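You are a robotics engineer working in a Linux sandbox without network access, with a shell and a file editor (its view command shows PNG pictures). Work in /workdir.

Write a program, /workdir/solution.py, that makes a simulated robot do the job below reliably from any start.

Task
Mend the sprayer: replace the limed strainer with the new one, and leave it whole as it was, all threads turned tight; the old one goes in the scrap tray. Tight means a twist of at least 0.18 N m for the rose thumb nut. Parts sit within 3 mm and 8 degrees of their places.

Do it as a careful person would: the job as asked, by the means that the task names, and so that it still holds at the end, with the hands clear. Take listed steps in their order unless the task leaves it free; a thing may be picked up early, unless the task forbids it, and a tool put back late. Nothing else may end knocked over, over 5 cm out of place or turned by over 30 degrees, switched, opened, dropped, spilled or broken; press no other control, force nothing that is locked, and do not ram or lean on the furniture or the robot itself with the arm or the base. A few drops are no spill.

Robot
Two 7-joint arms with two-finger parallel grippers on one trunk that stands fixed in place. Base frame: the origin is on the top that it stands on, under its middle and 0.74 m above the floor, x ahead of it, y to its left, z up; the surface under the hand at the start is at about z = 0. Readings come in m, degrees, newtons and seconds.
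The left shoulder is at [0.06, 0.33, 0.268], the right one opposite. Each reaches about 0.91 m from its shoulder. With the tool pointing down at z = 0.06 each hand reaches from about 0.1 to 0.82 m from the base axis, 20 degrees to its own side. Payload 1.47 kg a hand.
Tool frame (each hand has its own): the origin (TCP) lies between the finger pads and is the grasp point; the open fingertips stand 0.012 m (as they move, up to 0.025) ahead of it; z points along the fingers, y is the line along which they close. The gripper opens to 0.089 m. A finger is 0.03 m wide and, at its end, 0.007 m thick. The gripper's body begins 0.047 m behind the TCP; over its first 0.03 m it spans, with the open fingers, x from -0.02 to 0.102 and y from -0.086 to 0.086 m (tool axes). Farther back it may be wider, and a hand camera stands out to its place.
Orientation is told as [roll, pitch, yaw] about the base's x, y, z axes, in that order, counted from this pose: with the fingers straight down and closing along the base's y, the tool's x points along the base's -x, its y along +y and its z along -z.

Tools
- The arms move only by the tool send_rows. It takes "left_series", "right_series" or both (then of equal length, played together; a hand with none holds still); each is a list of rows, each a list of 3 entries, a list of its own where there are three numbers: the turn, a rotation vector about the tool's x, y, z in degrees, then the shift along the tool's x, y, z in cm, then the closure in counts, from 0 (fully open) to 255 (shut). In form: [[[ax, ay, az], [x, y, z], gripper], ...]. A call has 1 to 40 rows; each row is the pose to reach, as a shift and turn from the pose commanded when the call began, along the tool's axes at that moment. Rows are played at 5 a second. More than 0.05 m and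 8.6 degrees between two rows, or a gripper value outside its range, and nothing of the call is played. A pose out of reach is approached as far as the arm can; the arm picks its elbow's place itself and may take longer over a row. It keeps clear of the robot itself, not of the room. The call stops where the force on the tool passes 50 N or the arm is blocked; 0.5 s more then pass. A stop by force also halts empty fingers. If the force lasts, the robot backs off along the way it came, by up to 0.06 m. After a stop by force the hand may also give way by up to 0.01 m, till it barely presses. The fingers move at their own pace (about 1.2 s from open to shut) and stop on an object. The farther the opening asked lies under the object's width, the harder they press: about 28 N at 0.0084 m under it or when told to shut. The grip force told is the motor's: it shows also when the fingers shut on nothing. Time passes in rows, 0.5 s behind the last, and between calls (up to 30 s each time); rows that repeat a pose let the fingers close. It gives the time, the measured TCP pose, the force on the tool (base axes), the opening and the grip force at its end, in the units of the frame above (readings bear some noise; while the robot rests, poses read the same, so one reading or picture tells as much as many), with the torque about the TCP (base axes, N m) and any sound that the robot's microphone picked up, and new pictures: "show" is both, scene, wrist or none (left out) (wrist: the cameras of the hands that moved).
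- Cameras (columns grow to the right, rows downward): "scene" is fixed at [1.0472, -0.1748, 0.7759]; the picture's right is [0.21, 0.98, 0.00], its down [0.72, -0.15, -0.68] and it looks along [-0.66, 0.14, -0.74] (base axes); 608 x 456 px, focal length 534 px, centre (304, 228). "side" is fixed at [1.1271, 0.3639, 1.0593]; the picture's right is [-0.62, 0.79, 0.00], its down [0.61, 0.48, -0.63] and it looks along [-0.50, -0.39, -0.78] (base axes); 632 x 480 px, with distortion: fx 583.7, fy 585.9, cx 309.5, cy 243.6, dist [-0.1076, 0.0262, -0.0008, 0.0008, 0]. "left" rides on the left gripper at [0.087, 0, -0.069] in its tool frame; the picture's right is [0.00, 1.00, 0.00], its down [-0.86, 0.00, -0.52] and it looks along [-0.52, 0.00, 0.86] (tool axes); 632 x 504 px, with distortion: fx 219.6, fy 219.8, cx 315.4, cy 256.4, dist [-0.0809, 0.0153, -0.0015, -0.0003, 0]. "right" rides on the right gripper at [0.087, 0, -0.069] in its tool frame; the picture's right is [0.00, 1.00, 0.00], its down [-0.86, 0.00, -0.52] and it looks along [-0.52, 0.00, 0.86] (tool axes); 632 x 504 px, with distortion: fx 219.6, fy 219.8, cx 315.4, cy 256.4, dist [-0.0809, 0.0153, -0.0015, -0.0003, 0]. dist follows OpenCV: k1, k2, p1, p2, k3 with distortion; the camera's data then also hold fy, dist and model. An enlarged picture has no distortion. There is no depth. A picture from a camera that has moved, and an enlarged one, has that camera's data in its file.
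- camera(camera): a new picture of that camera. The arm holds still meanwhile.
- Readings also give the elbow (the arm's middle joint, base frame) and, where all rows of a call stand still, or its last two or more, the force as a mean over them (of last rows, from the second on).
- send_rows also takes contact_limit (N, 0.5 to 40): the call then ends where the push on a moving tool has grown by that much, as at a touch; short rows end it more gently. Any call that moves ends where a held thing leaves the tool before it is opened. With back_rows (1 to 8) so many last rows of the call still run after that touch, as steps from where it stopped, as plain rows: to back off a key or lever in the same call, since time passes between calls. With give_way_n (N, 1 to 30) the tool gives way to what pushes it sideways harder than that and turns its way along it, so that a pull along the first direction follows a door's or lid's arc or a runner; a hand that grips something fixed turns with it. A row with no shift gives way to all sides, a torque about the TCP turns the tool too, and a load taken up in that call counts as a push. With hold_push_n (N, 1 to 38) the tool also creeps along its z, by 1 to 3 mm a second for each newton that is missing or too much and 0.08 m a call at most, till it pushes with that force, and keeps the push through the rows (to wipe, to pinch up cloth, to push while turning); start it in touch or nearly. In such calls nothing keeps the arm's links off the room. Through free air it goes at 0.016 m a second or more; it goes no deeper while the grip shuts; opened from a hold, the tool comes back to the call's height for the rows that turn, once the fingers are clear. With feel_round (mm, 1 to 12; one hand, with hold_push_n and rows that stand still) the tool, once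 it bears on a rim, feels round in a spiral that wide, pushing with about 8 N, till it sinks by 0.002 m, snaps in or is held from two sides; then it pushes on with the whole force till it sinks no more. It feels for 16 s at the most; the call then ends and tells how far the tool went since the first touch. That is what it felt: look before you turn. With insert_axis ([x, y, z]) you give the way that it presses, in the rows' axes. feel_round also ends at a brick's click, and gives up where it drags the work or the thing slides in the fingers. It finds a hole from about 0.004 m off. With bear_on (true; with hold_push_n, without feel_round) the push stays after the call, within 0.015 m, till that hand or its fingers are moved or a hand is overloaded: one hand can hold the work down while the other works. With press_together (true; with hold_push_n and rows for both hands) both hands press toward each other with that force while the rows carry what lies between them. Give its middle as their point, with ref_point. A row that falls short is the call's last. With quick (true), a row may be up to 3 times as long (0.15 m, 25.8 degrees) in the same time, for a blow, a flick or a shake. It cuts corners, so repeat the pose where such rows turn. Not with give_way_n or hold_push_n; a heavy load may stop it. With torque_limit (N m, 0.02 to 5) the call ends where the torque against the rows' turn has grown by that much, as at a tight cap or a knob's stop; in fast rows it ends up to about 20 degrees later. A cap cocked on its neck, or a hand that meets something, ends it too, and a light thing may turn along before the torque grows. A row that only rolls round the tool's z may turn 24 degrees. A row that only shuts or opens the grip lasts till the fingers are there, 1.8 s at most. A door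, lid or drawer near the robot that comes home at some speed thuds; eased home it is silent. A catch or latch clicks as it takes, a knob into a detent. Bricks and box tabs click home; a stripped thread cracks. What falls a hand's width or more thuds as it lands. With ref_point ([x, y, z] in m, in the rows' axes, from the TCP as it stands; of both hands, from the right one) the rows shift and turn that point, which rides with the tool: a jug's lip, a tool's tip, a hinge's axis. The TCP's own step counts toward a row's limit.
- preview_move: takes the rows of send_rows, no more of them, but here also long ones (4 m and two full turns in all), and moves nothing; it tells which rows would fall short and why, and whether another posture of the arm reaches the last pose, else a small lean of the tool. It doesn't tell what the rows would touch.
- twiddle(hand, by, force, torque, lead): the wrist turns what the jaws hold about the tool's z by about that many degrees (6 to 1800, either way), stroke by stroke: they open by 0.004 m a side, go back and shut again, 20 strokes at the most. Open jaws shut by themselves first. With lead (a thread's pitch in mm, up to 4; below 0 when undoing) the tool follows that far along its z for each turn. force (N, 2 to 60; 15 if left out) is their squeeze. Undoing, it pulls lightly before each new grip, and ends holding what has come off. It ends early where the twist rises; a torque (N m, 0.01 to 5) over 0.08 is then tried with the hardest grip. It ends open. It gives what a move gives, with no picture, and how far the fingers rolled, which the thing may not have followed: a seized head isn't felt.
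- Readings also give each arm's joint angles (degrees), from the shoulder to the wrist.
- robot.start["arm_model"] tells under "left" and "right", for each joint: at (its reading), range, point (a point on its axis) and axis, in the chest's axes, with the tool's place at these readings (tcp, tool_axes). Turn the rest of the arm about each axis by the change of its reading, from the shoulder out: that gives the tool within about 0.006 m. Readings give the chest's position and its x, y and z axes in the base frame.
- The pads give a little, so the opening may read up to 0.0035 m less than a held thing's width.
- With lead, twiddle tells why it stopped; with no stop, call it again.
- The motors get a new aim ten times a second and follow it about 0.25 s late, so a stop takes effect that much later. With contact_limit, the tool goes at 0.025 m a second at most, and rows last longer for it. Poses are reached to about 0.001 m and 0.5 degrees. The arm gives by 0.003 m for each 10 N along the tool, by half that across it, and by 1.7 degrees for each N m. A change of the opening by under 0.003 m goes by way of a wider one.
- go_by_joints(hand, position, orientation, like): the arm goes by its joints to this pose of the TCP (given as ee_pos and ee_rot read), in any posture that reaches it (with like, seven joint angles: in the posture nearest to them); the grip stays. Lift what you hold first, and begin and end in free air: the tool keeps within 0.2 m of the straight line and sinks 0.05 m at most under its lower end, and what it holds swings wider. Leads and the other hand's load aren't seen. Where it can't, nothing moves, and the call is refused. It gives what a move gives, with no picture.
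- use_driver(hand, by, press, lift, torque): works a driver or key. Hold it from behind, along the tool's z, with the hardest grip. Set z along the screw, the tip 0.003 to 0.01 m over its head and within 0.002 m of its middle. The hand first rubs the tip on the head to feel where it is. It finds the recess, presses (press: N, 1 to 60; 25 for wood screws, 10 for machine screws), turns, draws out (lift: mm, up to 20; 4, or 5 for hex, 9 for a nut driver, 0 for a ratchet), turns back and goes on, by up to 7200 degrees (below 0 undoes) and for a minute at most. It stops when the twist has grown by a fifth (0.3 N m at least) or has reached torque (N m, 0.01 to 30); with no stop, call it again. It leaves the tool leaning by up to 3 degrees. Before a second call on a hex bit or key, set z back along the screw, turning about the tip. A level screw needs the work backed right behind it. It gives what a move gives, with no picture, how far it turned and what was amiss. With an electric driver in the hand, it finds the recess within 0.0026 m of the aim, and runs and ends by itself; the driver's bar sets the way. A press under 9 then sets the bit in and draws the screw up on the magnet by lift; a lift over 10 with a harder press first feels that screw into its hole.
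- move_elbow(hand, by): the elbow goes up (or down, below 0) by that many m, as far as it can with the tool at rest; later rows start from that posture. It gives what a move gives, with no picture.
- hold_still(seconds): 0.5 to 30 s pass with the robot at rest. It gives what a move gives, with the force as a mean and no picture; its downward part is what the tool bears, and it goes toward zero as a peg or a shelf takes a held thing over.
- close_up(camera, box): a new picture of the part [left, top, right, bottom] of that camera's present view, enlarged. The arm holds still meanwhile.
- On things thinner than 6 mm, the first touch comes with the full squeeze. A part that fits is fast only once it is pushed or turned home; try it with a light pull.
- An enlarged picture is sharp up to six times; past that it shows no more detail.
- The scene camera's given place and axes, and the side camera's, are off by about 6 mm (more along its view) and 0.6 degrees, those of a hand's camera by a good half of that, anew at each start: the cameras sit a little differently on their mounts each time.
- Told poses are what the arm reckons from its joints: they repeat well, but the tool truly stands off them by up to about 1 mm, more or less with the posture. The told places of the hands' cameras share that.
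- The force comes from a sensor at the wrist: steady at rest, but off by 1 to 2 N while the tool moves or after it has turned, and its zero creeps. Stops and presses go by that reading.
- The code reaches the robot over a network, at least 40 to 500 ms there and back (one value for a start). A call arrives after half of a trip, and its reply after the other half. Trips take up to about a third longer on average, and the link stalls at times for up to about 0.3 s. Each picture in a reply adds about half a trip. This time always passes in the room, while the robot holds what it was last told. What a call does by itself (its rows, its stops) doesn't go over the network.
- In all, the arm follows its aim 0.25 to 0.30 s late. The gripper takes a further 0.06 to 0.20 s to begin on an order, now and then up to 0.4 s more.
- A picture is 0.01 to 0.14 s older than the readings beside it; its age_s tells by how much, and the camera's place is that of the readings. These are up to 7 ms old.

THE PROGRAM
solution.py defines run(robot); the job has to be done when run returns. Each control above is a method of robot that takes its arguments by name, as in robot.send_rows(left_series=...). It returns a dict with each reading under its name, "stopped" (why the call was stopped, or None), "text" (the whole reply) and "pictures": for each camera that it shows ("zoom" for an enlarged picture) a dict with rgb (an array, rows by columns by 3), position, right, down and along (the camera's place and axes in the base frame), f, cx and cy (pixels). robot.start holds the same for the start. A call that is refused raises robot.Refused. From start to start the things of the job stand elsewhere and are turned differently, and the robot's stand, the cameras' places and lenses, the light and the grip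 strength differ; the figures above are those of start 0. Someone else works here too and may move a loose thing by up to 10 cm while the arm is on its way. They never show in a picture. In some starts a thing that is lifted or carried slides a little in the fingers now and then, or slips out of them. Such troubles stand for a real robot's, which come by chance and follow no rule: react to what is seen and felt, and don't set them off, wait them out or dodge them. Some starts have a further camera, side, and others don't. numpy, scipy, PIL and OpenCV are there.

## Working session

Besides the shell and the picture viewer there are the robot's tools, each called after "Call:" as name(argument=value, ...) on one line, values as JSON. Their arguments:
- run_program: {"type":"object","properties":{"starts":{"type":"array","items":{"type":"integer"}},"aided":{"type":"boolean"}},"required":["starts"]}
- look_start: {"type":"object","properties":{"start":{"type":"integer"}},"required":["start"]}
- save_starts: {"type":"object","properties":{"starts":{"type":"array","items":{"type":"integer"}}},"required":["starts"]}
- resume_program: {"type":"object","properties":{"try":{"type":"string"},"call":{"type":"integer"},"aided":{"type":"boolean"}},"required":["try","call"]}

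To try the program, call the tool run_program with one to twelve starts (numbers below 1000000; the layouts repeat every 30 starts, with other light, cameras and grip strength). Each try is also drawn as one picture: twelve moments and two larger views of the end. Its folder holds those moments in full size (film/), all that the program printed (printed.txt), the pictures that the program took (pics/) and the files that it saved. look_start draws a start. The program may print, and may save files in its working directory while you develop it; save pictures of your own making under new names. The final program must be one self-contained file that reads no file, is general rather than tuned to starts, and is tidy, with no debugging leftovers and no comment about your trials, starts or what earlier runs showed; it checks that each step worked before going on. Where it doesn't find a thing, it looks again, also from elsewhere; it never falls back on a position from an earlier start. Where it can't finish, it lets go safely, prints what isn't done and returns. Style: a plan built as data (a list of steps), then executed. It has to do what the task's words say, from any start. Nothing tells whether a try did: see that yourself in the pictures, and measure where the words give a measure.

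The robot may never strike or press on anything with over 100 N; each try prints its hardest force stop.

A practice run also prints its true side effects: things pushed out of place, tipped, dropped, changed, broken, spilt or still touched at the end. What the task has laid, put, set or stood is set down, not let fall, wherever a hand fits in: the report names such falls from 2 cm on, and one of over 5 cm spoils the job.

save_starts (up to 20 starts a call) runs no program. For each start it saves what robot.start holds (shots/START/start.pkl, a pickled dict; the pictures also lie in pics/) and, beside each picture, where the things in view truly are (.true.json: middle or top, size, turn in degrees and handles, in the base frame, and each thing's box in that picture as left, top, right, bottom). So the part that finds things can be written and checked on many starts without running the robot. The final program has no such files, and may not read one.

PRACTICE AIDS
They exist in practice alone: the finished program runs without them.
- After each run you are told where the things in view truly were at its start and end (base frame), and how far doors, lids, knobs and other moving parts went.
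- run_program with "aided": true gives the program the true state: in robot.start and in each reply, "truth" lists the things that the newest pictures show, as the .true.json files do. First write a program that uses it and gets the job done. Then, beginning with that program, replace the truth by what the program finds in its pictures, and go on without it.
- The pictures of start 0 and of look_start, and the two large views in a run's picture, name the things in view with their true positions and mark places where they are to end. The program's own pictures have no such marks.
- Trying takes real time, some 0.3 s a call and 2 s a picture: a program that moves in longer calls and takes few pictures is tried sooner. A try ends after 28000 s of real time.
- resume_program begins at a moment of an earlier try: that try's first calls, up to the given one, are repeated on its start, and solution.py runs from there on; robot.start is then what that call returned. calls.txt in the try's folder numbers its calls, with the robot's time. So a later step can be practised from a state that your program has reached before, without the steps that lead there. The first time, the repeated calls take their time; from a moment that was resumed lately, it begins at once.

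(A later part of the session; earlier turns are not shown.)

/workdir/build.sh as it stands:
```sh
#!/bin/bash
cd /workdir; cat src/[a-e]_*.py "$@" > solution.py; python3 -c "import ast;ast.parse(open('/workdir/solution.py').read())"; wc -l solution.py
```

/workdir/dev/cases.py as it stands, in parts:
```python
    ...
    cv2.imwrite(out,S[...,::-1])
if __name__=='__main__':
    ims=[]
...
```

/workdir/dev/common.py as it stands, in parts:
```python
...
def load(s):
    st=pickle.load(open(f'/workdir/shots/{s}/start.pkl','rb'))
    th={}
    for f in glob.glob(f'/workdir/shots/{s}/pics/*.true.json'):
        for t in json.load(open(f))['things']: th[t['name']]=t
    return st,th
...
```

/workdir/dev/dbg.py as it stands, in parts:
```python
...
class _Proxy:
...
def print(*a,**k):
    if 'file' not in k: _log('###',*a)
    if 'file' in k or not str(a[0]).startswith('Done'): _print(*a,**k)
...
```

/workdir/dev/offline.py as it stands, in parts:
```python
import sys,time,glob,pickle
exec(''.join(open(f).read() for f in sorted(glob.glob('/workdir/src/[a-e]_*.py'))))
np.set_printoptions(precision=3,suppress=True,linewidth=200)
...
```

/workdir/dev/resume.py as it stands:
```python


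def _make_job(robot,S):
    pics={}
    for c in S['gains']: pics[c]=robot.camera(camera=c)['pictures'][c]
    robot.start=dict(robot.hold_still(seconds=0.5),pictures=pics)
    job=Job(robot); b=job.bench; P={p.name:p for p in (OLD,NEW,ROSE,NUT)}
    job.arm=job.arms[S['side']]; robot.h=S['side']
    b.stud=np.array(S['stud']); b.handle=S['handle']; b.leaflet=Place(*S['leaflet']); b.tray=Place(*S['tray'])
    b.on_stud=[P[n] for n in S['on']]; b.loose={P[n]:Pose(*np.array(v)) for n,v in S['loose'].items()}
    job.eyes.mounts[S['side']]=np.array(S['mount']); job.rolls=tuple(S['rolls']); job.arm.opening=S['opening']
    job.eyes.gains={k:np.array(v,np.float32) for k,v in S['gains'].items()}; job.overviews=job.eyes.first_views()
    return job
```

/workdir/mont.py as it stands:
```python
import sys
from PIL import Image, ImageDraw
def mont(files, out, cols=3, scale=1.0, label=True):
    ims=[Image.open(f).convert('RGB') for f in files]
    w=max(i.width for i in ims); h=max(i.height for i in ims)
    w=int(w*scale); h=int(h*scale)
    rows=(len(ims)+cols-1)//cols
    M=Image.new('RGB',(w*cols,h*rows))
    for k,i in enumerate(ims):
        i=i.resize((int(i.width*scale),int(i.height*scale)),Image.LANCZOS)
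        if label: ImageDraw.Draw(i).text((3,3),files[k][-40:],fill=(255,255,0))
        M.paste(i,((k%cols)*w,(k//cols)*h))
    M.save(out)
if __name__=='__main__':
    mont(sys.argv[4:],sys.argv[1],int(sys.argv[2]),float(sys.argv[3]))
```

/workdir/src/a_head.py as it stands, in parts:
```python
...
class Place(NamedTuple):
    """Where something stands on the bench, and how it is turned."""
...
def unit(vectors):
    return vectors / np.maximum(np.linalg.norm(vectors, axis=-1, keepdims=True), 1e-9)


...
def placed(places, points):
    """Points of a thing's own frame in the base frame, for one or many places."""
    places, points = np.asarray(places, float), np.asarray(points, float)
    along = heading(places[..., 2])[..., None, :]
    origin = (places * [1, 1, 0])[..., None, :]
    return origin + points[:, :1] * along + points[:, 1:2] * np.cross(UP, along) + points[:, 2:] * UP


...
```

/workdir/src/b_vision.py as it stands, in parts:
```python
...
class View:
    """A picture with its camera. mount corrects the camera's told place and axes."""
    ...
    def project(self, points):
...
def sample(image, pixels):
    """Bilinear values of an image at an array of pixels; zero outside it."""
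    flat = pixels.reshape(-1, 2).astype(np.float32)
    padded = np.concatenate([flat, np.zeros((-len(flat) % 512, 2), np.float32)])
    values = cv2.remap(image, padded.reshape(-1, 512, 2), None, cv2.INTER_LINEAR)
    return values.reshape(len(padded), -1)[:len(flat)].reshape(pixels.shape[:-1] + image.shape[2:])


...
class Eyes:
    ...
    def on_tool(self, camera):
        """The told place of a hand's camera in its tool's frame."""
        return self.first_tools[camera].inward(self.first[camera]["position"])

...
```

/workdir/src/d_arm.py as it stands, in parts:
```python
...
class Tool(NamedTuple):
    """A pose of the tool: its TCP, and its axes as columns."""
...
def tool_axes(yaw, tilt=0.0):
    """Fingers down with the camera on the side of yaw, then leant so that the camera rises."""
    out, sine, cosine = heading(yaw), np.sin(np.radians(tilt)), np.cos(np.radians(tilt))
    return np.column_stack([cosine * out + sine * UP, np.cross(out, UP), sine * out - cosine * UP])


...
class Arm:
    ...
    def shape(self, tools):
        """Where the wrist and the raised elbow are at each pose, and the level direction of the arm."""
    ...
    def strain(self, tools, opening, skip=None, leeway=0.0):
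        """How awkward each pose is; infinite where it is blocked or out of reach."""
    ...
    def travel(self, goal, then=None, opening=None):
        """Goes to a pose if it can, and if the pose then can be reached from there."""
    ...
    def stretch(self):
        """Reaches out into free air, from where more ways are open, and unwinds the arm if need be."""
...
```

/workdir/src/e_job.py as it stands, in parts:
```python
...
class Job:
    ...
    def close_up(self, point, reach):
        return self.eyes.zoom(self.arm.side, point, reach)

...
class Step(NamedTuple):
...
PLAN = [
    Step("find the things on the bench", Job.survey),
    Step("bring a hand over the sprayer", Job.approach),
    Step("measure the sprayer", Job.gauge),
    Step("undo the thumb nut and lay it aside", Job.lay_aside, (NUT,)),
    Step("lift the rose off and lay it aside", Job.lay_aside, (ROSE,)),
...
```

View /workdir/runs/035_start234/film.png

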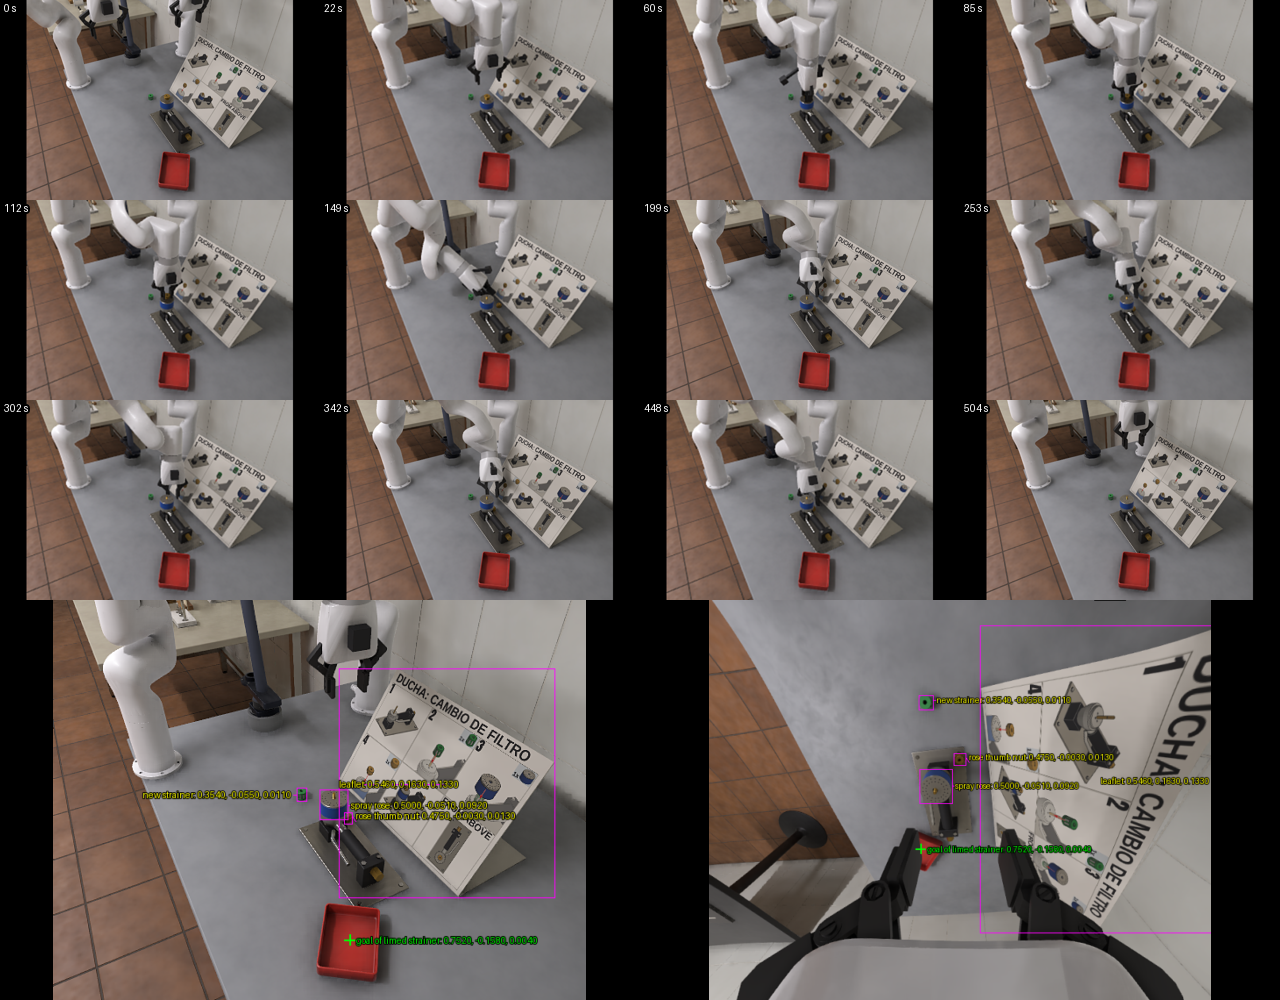

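```bash
cd /workdir; a=runs/035_start234/pics; b=runs/035_start238/pics; c=runs/035_start235/pics; python3 mont.py /tmp/m.png 5 0.45 $a/261_zoom.png $a/289_zoom.png $a/317_zoom.png $a/357_zoom.png $a/367_zoom.png $b/414_zoom.png $b/438_zoom.png $b/478_zoom.png $b/508_zoom.png $b/512_zoom.png $c/308_right.png $c/309_scene.png $c/310_side.png $c/311_zoom.png $c/323_zoom.png
```

```text
(no output)
```

View /tmp/m.png

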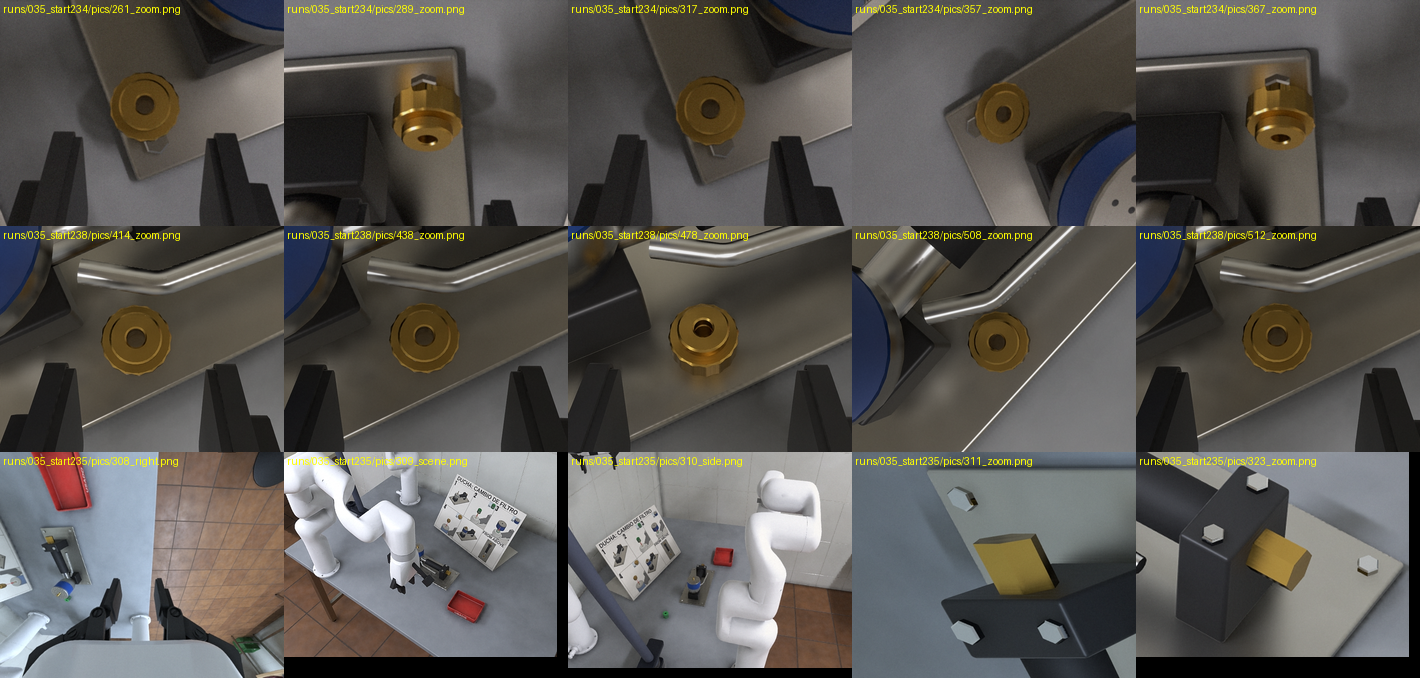

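```bash
cd /workdir; echo '
del PLAN[3:]' > /tmp/three.py; ./build.sh dev/dbg.py /tmp/three.py
cat > dev/mkres.py <<'E'
"""mkres.py RUN 'python statements that edit S and then act on job' -> /tmp/res.py"""
import sys
S=open(f'/workdir/runs/{sys.argv[1]}/state.txt').read().strip().split('\n')[int(sys.argv[4]) if len(sys.argv)>4 else 2]
open('/tmp/res.py','w').write(f'''
def run(robot):
    robot=_Proxy(robot); S={S}
    {sys.argv[2]}
    job=_make_job(robot,S); tr=(Setback,robot.Refused)
    {sys.argv[3]}
''')
E
```

```text
2086 solution.py
```

Call:
run_program(starts=[234,235,238,290], aided=true)

```text
start 234: the program ran to its end; ended at 37 s after 35 calls; force stops 0; side effects: none; picture: runs/036_start234/film.png
truly, at the start (base frame, m): new strainer middle [0.354, -0.055, 0.011], turned -68.0 degrees; spray rose middle [0.5, -0.05, 0.092], turned -90.0 degrees; rose thumb nut middle [0.5, -0.05, 0.116], turned -90.0 degrees; gun scrap top [0.752, -0.158, 0.004], turned -36.0 degrees; leaflet middle [0.546, 0.162, 0.133], turned 3.0 degrees
truly, at the end (base frame, m): new strainer middle [0.354, -0.055, 0.011], turned -68.0 degrees; spray rose middle [0.5, -0.05, 0.092], turned -90.0 degrees; rose thumb nut middle [0.5, -0.05, 0.116], turned -90.0 degrees; gun scrap top [0.752, -0.158, 0.004], turned -36.0 degrees; leaflet middle [0.546, 0.162, 0.133], turned 3.0 degrees; scrap tray middle [0.752, -0.158, 0.014], turned -36.0 degrees
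cpu 6

start 235: the program ran to its end; ended at 35 s after 33 calls; force stops 0; side effects: none; picture: runs/036_start235/film.png
truly, at the start (base frame, m): new strainer middle [0.26, 0.04, 0.011], turned -132.0 degrees; spray rose middle [0.4, -0.05, 0.092], turned -90.0 degrees; rose thumb nut middle [0.4, -0.05, 0.116], turned -90.0 degrees; gun scrap top [0.714, -0.137, 0.004], turned 4.0 degrees; leaflet middle [0.539, 0.255, 0.133], turned -15.0 degrees; scrap tray middle [0.714, -0.137, 0.014], turned 4.0 degrees
truly, at the end (base frame, m): new strainer middle [0.26, 0.04, 0.011], turned -132.0 degrees; spray rose middle [0.4, -0.05, 0.092], turned -90.0 degrees; rose thumb nut middle [0.4, -0.05, 0.116], turned -90.0 degrees; gun scrap top [0.714, -0.137, 0.004], turned 4.0 degrees; leaflet middle [0.539, 0.255, 0.133], turned -15.0 degrees; scrap tray middle [0.714, -0.137, 0.014], turned 4.0 degrees
cpu 6

start 238: the program ran to its end; ended at 50 s after 34 calls; force stops 0; side effects: none; picture: runs/036_start238/film.png
truly, at the start (base frame, m): new strainer middle [0.842, 0.006, 0.011], turned 20.0 degrees; spray rose middle [0.6, 0.05, 0.092], turned 90.0 degrees; rose thumb nut middle [0.6, 0.05, 0.116], turned 90.0 degrees; gun scrap top [0.257, 0.072, 0.004], turned 170.0 degrees; leaflet middle [0.633, -0.207, 0.133], turned 174.0 degrees; scrap tray middle [0.257, 0.072, 0.014], turned 170.0 degrees
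truly, at the end (base frame, m): new strainer middle [0.842, 0.006, 0.011], turned 20.0 degrees; spray rose middle [0.6, 0.05, 0.092], turned 90.0 degrees; rose thumb nut middle [0.6, 0.05, 0.116], turned 90.0 degrees; gun scrap top [0.257, 0.072, 0.004], turned 170.0 degrees; leaflet middle [0.633, -0.207, 0.133], turned 174.0 degrees; scrap tray middle [0.257, 0.072, 0.014], turned 170.0 degrees
cpu 6

start 290: the program ran to its end; ended at 147 s after 162 calls; force stops 0; side effects: none; picture: runs/036_start290/film.png
truly, at the start (base frame, m): new strainer middle [0.196, 0.257, 0.011], turned 110.0 degrees; spray rose middle [0.2, 0.15, 0.092], turned -180.0 degrees; rose thumb nut middle [0.2, 0.15, 0.116], turned -180.0 degrees; gun scrap top [0.063, -0.142, 0.004], turned -123.0 degrees; leaflet middle [0.484, 0.205, 0.133], turned -85.0 degrees
truly, at the end (base frame, m): new strainer middle [0.196, 0.257, 0.011], turned 110.0 degrees; spray rose middle [0.2, 0.15, 0.092], turned -180.0 degrees; rose thumb nut middle [0.2, 0.15, 0.116], turned -180.0 degrees; gun scrap top [0.063, -0.142, 0.004], turned -123.0 degrees; leaflet middle [0.484, 0.205, 0.133], turned -85.0 degrees; scrap tray middle [0.063, -0.142, 0.014], turned -123.0 degrees
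Setback while trying to measure the sprayer: the right hand has no room to turn over the sprayer.
Setback while trying to measure the sprayer: the right hand has no room to turn over the sprayer.
cpu 9
```

```bash
cd /workdir; Q=1 W=170 ./lg 036_start290 0 75 | grep -v -E "fit_|TRUTH| hold " | sed -e 's/right hand out of reach approached as far as the arm can/OOR/' -e 's/no clear posture reaches the last pose from here/NOPOST/' -e 's/; it does with.*//' -e 's/.*\(row [0-9]: the arm\)/   \1/' -e 's/F \[.*q \[/q [/' | uniq | head -48; python3 dev/mkres.py 036_start238 "S['on']=['new strainer','rose']; S['loose']={}; S['opening']=robot.start[S['side']+'_width']" "globals()['ATTEMPTS']=7; print(_carry(Step('get',Job.take,(NUT,)),job,tr))"; ./build.sh dev/dbg.py dev/resume.py /tmp/res.py
```

```text
[1 0] find_leaflet -> ((.3867 .1954 275.0) 1.3788) 2.0s
[1 0] find_handle -> (-90.0 2.398) .0s
[1 0] spot_tray -> True (.0608 -.1402 56.0) 1.5s
[2 0] tray_tilt -> (-15 1.278) .3s
[2 0] tray_tilt -> (15 1.4993) .4s
[2 0] choose_arm -> None right .9s
[2 0] ### Done: find the things on the bench.
[4 7.3] l 3 [.4604 .514 .4196] [.0 .1 -20.3] q [-60 -5 33 90 3 94 133]
[5 8.5] l move hand=left by=.3 [.46 .5141 .4197] [.1 .1 -20.2] q [-60 -6 32 91 3 94 133] left hand out of reach approached as far as the arm
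[7 11.8] l 11 [.3497 .2527 .5999] [.1 -.1 -60.0] q [-47 -12 43 57 12 131 124]
[8 12.8] l move hand=left by=.3 [.3496 .2525 .5999] [.0 -.1 -60.0] q [-47 -12 44 57 12 132 124] left hand out of reach approached as far
[10 16.7] r 14 [.2016 .148 .2151] [-.3 -.1 -106.6] q [58 6 16 112 -2 62 1]
[11 17.9] r move hand=right by=.3 [.2016 .1481 .2151] [-.3 .0 -106.5] q [58 6 16 112 -2 62 1] right hand out of reach approached as far as 
[13 17.9] ### Done: bring a hand over the sprayer.
[15 22.8] r 17 [.2015 .1485 .2146] [-.1 .2 118.5] q [63 6 11 112 -2 62 136]
[20 28.5] r 12 [.2016 .1487 .1648] [.1 -.1 -151.5] q [56 10 18 116 -4 55 48]
[21 29.6] r move hand=right by=.3 [.2015 .1487 .165] [.1 -.1 -151.6] q [56 10 18 116 -4 55 48] right hand out of reach approached as far 
[24 30.9] preview 10: the arm would meet the other arm; short by .002 m and 4.0 degrees; NOPOST
[25 30.9] preview 11: the arm would meet the other arm; short by .002 m and 4.0 degrees; NOPOST
[27 39.2] r 28 [.202 .1484 .165] [.1 -.2 28.4] q [47 10 28 116 -6 54 -131]
[28 40.3] r move hand=right by=.3 [.2019 .1483 .165] [.1 -.2 28.4] q [47 10 28 116 -6 54 -131] right hand out of reach approached as far
[30 41.6] solve_mount -> ([ .0017 -0. -.0006 .056 .1281 .0484] [.2006 .1503 .1184] .0002) .0s
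[30 41.6] find_handle -> (-88.0 3.1214) .0s
   row 1: the arm would meet the other arm; short by .015 m and 68.0 degrees; another posture of the arm reaches the 
   row 1: the arm would meet the other arm; short by .015 m and 68.0 degrees; another posture of the arm reaches th
   row 1: the arm would meet the other arm; short by .015 m and 68.0 degrees; another posture of the arm reaches the 
[58 41.6] preview 1: the arm would meet the other arm; short by .015 m and 68.0 degrees; NOPOST
[59 41.6] preview 1: the arm would meet the other arm; short by .015 m and 68.0 degrees; NOPOST
[60 41.6] preview 1: the arm would meet the other arm; short by .015 m and 68.0 degrees; NOPOST
[61 41.6] preview 1: the arm would meet the other arm; short by .015 m and 68.0 degrees; NOPOST
[62 41.6] preview 1: the arm would meet the other arm; short by .015 m and 68.0 degrees; NOPOST
[63 41.6] preview 1: the arm would meet the other arm; short by .015 m and 68.0 degrees; NOPOST
[64 41.6] preview 1: the arm would meet the other arm; short by .015 m and 68.0 degrees; NOPOST
   row 1: the arm would meet the other arm; short by .015 m and 68.0 degrees; another posture of the arm reaches th
[66 41.6] ### Setback while trying to measure the sprayer: the right hand has no room to turn over the sprayer.
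[68 59.8] r 37 [.4137 -.6837 .2693] [-.2 -.3 135.0] q [-15 6 -31 104 3 71 -2]
[69 60.9] r move hand=right by=.3 [.414 -.6834 .2695] [-.2 -.3 135.0] q [-15 6 -31 104 3 71 -2] right hand out of reach approached as far a
[71 68.7] r 34 [.2008 .1503 .2143] [.0 .2 118.8] q [57 7 18 111 -2 62 137]
[72 69.8] r move hand=right by=.3 [.2004 .15 .2141] [.0 .2 118.8] q [57 7 18 111 -2 62 137] right hand out of reach approached as far as t
2103 solution.py
```

Call:
resume_program(try="runs/035_start238", call=478, aided=true)

```text
start 238: the program ran to its end; ended at 951 s after 119 calls; force stops 0; side effects: none; picture: runs/037_start238/film.png
truly, at the start (base frame, m): new strainer middle [0.842, 0.006, 0.011], turned 20.0 degrees; spray rose middle [0.6, 0.05, 0.092], turned 90.0 degrees; rose thumb nut middle [0.6, 0.05, 0.116], turned 90.0 degrees; gun scrap top [0.257, 0.072, 0.004], turned 170.0 degrees; leaflet middle [0.633, -0.207, 0.133], turned 174.0 degrees; scrap tray middle [0.257, 0.072, 0.014], turned 170.0 degrees
truly, at the end (base frame, m): spray rose middle [0.6, 0.049, 0.092], turned 93.0 degrees; rose thumb nut middle [0.563, 0.089, 0.013], turned 36.0 degrees; limed strainer middle [0.256, 0.07, 0.015], turned 9.0 degrees; gun scrap top [0.257, 0.072, 0.004], turned 170.0 degrees; leaflet middle [0.633, -0.207, 0.133], turned 174.0 degrees; scrap tray middle [0.257, 0.072, 0.014], turned 170.0 degrees
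Setback while trying to get: the hand cannot get at the thumb nut.
Setback while trying to get: the hand cannot get at the thumb nut.
Setback while trying to get: the hand cannot get at the thumb nut.
Setback while trying to get: the hand cannot get at the thumb nut.
Setback while trying to get: the fingers did not get hold of the thumb nut.
Setback while trying to get: the fingers did not get hold of the thumb nut.
Setback while trying to get: the fingers did not get hold of the thumb nut.
False
```

```bash
cd /workdir; W=190 ./lg 037_start238 40 119 | grep -E "hover_for|contact|###|fit_resting left" | head -24; python3 dev/mkres.py 036_start234 "S['on']=['limed strainer','rose']; S['opening']=robot.start[S['side']+'_width']" "globals()['ATTEMPTS']=7; print(_carry(Step('get',Job.take,(NUT,)),job,tr))"; ./build.sh dev/dbg.py dev/resume.py /tmp/res.py; ls dev
```

```text
[50 828.8] fit_resting left thumb nut -> Fit([.5617 .09 .0104] [0. 0. 1.] e=.42 c=.84) .2s
[50 828.8] ### Setback while trying to get: the hand cannot get at the thumb nut.
[61 848.7] fit_resting left thumb nut -> Fit([.5629 .0898 .0104] [0. 0. 1.] e=.42 c=.85) 2.2s
[65 854.6] fit_resting left thumb nut -> Fit([.5627 .0892 .0116] [ 0. 0. -1.] e=.45 c=.95) .2s
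[67 858.2] hover_for thumb nut -> (8.7357 -130.5974 60 .043 ) .0s
[69 859.7] fit_resting left thumb nut -> Fit([.5632 .0894 .0116] [ 0. 0. -1.] e=.44 c=.95) .1s
[71 864.6] l 12 contact=4 [.5812 .1096 .0414] [-.1 60.1 49.1] F [-.8 1.2 .4] Mz -.02 w .0424 .0 STOP11
[73 867.2] ### Setback while trying to get: the fingers did not get hold of the thumb nut.
[78 868.6] fit_resting left thumb nut -> Fit([.5633 .0898 .0116] [ 0. 0. -1.] e=.45 c=.95) .1s
[82 876.0] fit_resting left thumb nut -> Fit([.5617 .0913 .0164] [0. 0. 1.] e=.48 c=.91) .1s
[84 886.0] hover_for thumb nut -> (3.3612 64.5568 -30 .032 ) .0s
[86 887.4] fit_resting left thumb nut -> Fit([.5624 .0882 .0116] [ 0. 0. -1.] e=.38 c=.98) 2.2s
[90 904.9] hover_for thumb nut -> (9.1369 -130.6966 60 .043 ) .1s
[92 906.4] fit_resting left thumb nut -> Fit([.5635 .0897 .0116] [ 0. 0. -1.] e=.44 c=.95) .1s
[94 911.3] l 12 contact=4 [.5811 .1097 .0416] [-.2 59.7 49.3] F [-.5 1.4 .6] Mz -.02 w .0424 .0 STOP11
[96 913.7] ### Setback while trying to get: the fingers did not get hold of the thumb nut.
[101 915.2] fit_resting left thumb nut -> Fit([.5632 .0894 .0116] [ 0. 0. -1.] e=.44 c=.95) .2s
[105 927.5] fit_resting left thumb nut -> Fit([.5593 .0894 .0164] [0. 0. 1.] e=.48 c=.89) .1s
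[108 937.2] hover_for thumb nut -> (3.8711 -130.7293 52 .032 ) .0s
[110 938.7] fit_resting left thumb nut -> Fit([.5631 .0893 .0116] [ 0. 0. -1.] e=.44 c=.87) .2s
[113 942.2] hover_for thumb nut -> (8.5619 -130.5644 52 .032 ) .0s
[115 943.7] fit_resting left thumb nut -> Fit([.5632 .0893 .0116] [ 0. 0. -1.] e=.45 c=.89) .2s
[117 948.5] l 12 contact=4 [.5786 .1062 .0456] [.1 51.9 49.4] F [-.1 1.0 .5] Mz -.02 w .0316 .1 STOP10
[119 951.0] ### Setback while trying to get: the fingers did not get hold of the thumb nut.
2103 solution.py
cal0.npy
cases.py
cmp.py
common.py
dbg.py
e1.py
e2.py
e3.py
e4.py
e5.py
e6.py
ed.py
fk.py
lib0.py
m2.py
meas.py
mk_lying.py
mkres.py
offline.py
resume.py
solution_025.py
solution_026.py
solution_031.py
solution_035.py
stress.py
t53.py
t77.py
t_aim.py
t_bend.py
t_bias.py
t_cam.py
t_cam2.py
t_cases.py
t_coarse.py
t_elbow.py
t_false.py
t_flip.py
t_geo.py
t_geom.py
t_handle.py
t_lying.py
t_mock.py
t_plan.py
t_prof.py
t_tray.py
t_twist.py
t_up.py
```

Call:
resume_program(try="runs/035_start234", call=337, aided=true)

```text
start 234: the program ran to its end; ended at 572 s after 47 calls; force stops 0; side effects: gun nut is still touched; picture: runs/038_start234/film.png
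truly, at the start (base frame, m): new strainer middle [0.354, -0.055, 0.011], turned -68.0 degrees; spray rose middle [0.5, -0.05, 0.092], turned -90.0 degrees; rose thumb nut middle [0.5, -0.05, 0.116], turned -90.0 degrees; gun scrap top [0.752, -0.158, 0.004], turned -36.0 degrees; leaflet middle [0.546, 0.162, 0.133], turned 3.0 degrees
truly, at the end (base frame, m): new strainer middle [0.354, -0.055, 0.011], turned -68.0 degrees; spray rose middle [0.5, -0.051, 0.092], turned -90.0 degrees; rose thumb nut middle [0.476, -0.003, 0.041], turned -107.0 degrees; limed strainer middle [0.5, -0.05, 0.092], turned -90.0 degrees; gun scrap top [0.752, -0.158, 0.004], turned -36.0 degrees; leaflet middle [0.546, 0.163, 0.133], turned 3.0 degrees; scrap tray middle [0.752, -0.158, 0.014], turned -36.0 degrees
Setback while trying to get: the hand cannot get at the thumb nut.
True
```

```bash
cd /workdir; W=190 ./lg 038_start234 0 219 | grep -A1 -E "hover_for|contact" | grep -v -E "^--|hold" | head -24
```

```text
[17 521.4] hover_for thumb nut -> (3.0828 -96.6526 15 .032 ) .1s
[34 551.9] hover_for thumb nut -> (2.4679 -21.7061 15 .032 ) .0s
[38 560.5] hover_for thumb nut -> (12.8063 -51.765 30 .043 ) .0s
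[42 567.8] r 12 contact=4 [.4746 -.0004 .0384] [-.1 29.9 128.1] F [.1 -.1 .1] Mz .0 w .0425 .1
[43 569.2] r 1 [.4727 -.0016 .0384] [.3 30.0 128.0] F [-4.5 -2.5 2.7] Mz -.15 w .0253 25.3
[45 571.0] r 6 contact=10 [.4745 -.0007 .0669] [-.1 29.9 128.0] F [-.3 -.1 -.5] Mz .02 w .0253 24.7
[45 571.0] TRUTH {rose thumb nut: ([.476 -.003 .041] 180 -107.0)}
```

```bash
cd /workdir; cat > /tmp/geo.py <<'E'

def _geo(job):
    arm,b=job.arm,job.bench; P=Place(*b.stud[:2],b.handle); out=[]
    def shot(name,point,yaw,tilt,dist,reach):
        axes=tool_axes(yaw,tilt); sight=axes@unit(np.array([-0.25,0,0.97]))
        tool=Tool(point-dist*sight-axes@job.eyes.on_tool(arm.side),axes)
        if not (np.isfinite(arm.strain([tool],0.089)[0]) and arm.travel(tool,opening=0.089)): print('no',name); return
        v=job.close_up(point,reach); out.append((name,v._src))
    W=lambda *p: placed(P,[p])[0]
    for k,x in enumerate((0.0,0.08,0.16)):
        shot(f'top{k}',W(x,0,0.04),b.handle+90,15,0.24,0.085)
        shot(f'side{k}',W(x,0,0.04),b.handle+90,75,0.22,0.075)
    shot('end',W(0,0,0.04),b.handle+30,70,0.22,0.075)
    for k,(yaw,tilt,d) in enumerate(((180,60,0.25),(160,45,0.25),(170,30,0.25),(50,60,0.22),(40,45,0.25),(140,60,0.22))):
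        arm.stretch(); shot(f'mast{k}',np.array([-0.01,0,0.07]),yaw,tilt,d,0.12) 
        shot(f'mastb{k}',np.array([-0.01,0,0.07]),yaw+180,-tilt+15,d,0.12)
    _pickle.dump((tuple(P),out),open('geo.pkl','wb'))
PLAN[3:]=[Step('geo',_geo)]
ATTEMPTS=1
E
./build.sh dev/dbg.py /tmp/geo.py
```

```text
2103 solution.py
```

Call:
run_program(starts=[235], aided=true)

```text
start 235: the program ran to its end; ended at 173 s after 112 calls; force stops 0; side effects: none; picture: runs/039_start235/film.png
truly, at the start (base frame, m): new strainer middle [0.26, 0.04, 0.011], turned -132.0 degrees; spray rose middle [0.4, -0.05, 0.092], turned -90.0 degrees; rose thumb nut middle [0.4, -0.05, 0.116], turned -90.0 degrees; gun scrap top [0.714, -0.137, 0.004], turned 4.0 degrees; leaflet middle [0.539, 0.255, 0.133], turned -15.0 degrees; scrap tray middle [0.714, -0.137, 0.014], turned 4.0 degrees
truly, at the end (base frame, m): new strainer middle [0.26, 0.04, 0.011], turned -132.0 degrees; spray rose middle [0.4, -0.05, 0.092], turned -90.0 degrees; rose thumb nut middle [0.4, -0.05, 0.116], turned -90.0 degrees; gun scrap top [0.714, -0.137, 0.004], turned 4.0 degrees
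no end
no mastb2
no mast3
no mastb3
no mast4
no mastb4
cpu 11
```

```bash
cd /workdir; cat > dev/t_ortho.py <<'E'
import pickle,glob
exec(''.join(open(f).read() for f in sorted(glob.glob('/workdir/src/[a-e]_*.py'))))
P,out=pickle.load(open('/workdir/runs/039_start235/geo.pkl','rb')); VW={n:View(*s) for n,s in out}
def ortho(name,org,u,v,ur,vr,px=3000,step=0.02):
    us,vs=np.arange(*ur,1/px),np.arange(*vr,1/px)[::-1]
    pts=np.array(org)+us[None,:,None]*np.array(u)+vs[:,None,None]*np.array(v)
    im=(np.clip(sample(VW[name].image,VW[name].project(pts)),0,1)**0.6*255).astype(np.uint8).copy()
    for a in np.arange(np.ceil(ur[0]/step),ur[1]/step)*step:
        c=int((a-ur[0])*px); im[::4,min(c,im.shape[1]-1)]=(255,0,0); cv2.putText(im,f'{a*1000:.0f}',(c-8,im.shape[0]-3),0,0.35,(255,255,0))
    for a in np.arange(np.ceil(vr[0]/step),vr[1]/step)*step:
        r=int((vr[1]-a)*px); im[min(r,im.shape[0]-1),::4]=(255,0,0); cv2.putText(im,f'{a*1000:.0f}',(0,r+4),0,0.35,(255,255,0))
    cv2.putText(im,name,(30,12),0,0.45,(0,255,255)); return im
def save(rows,f='/tmp/m.png'):
    rows=[np.hstack(r) for r in rows]; w=max(r.shape[1] for r in rows)
    cv2.imwrite(f,np.vstack([np.pad(r,((0,0),(0,w-r.shape[1]),(0,0))) for r in rows])[...,::-1])
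X,Y,Z=np.eye(3); O=np.array([0.4,-0.05,0])
if __name__=='__main__':
    print(P,list(VW),[VW[n].origin.round(3) for n in VW])
    R=((-0.07,0.07),(0.01,0.15),(0.09,0.23))
    save([[ortho(f'top{k}',O+0.056*Z,X,Y,R[k],(-0.06,0.05)) for k in range(3)],[ortho(f'side{k}',O,X,Z,R[k],(-0.03,0.11)) for k in range(3)]])
E
python3 dev/t_ortho.py
```

```text
(np.float64(0.3995901139287605), np.float64(-0.050703018038680485), 0.0) ['top0', 'side0', 'top1', 'side1', 'top2', 'side2', 'mast0', 'mastb0', 'mast1', 'mastb1', 'mast2', 'mast5', 'mastb5'] [array([ 0.402, -0.055,  0.277]), array([ 0.402, -0.241,  0.145]), array([ 0.482, -0.055,  0.278]), array([ 0.482, -0.241,  0.145]), array([ 0.562, -0.055,  0.276]), array([ 0.561, -0.241,  0.145]), array([0.168, 0.002, 0.242]), array([ 0.201, -0.003,  0.197]), array([ 0.11 , -0.041,  0.282]), array([ 0.151, -0.061,  0.248]), array([ 0.057, -0.01 ,  0.308]), array([ 0.112, -0.098,  0.222]), array([ 0.131, -0.121,  0.182])]
```

View /tmp/m.png

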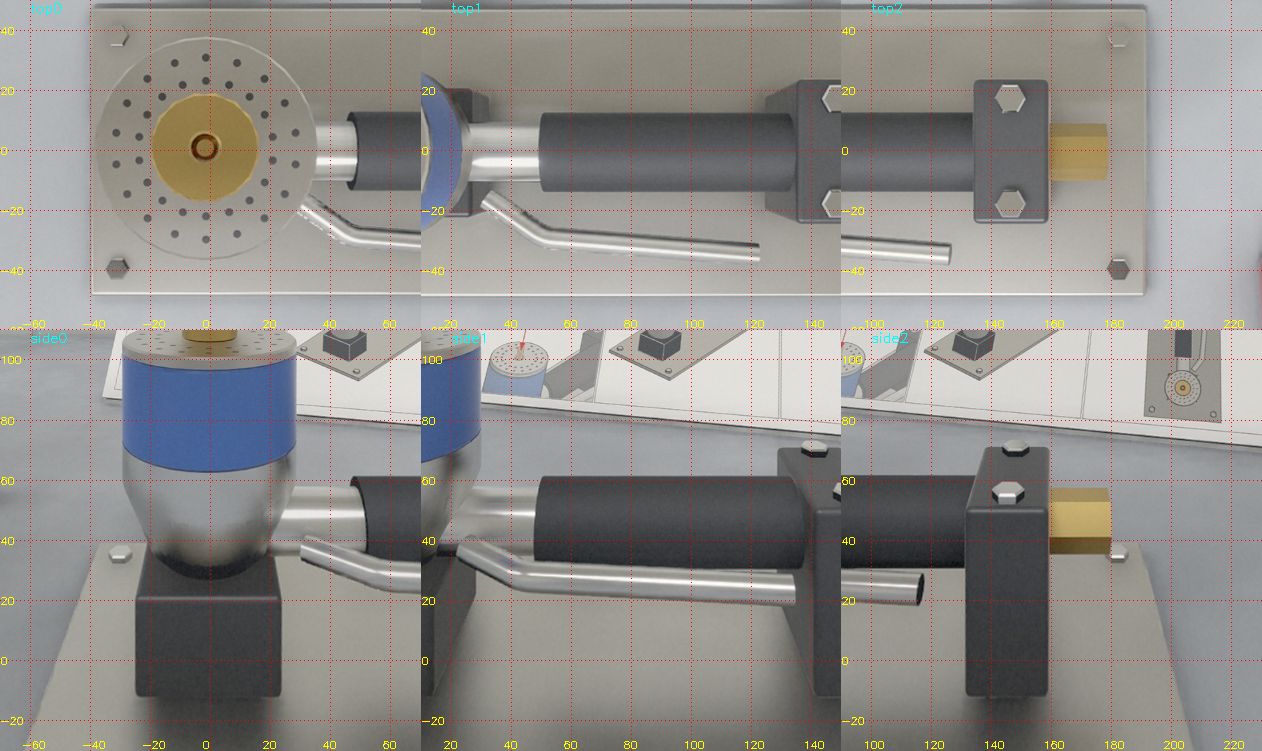

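```bash
cd /workdir; python3 - <<'E'
__name__='x'; exec(open('dev/t_ortho.py').read())
O=np.zeros(3); d=unit(np.array([0.121,0.131,0]))
save([[ortho('mastb0',O,Y,Z,(-0.08,0.08),(-0.05,0.19),2000),ortho('mastb5',O,d,Z,(-0.12,0.08),(-0.05,0.19),2000),ortho('mast2',O+0.1*Z,Y,-X,(-0.1,0.1),(-0.08,0.16),2000)]])
E
```

```text
(no output)
```

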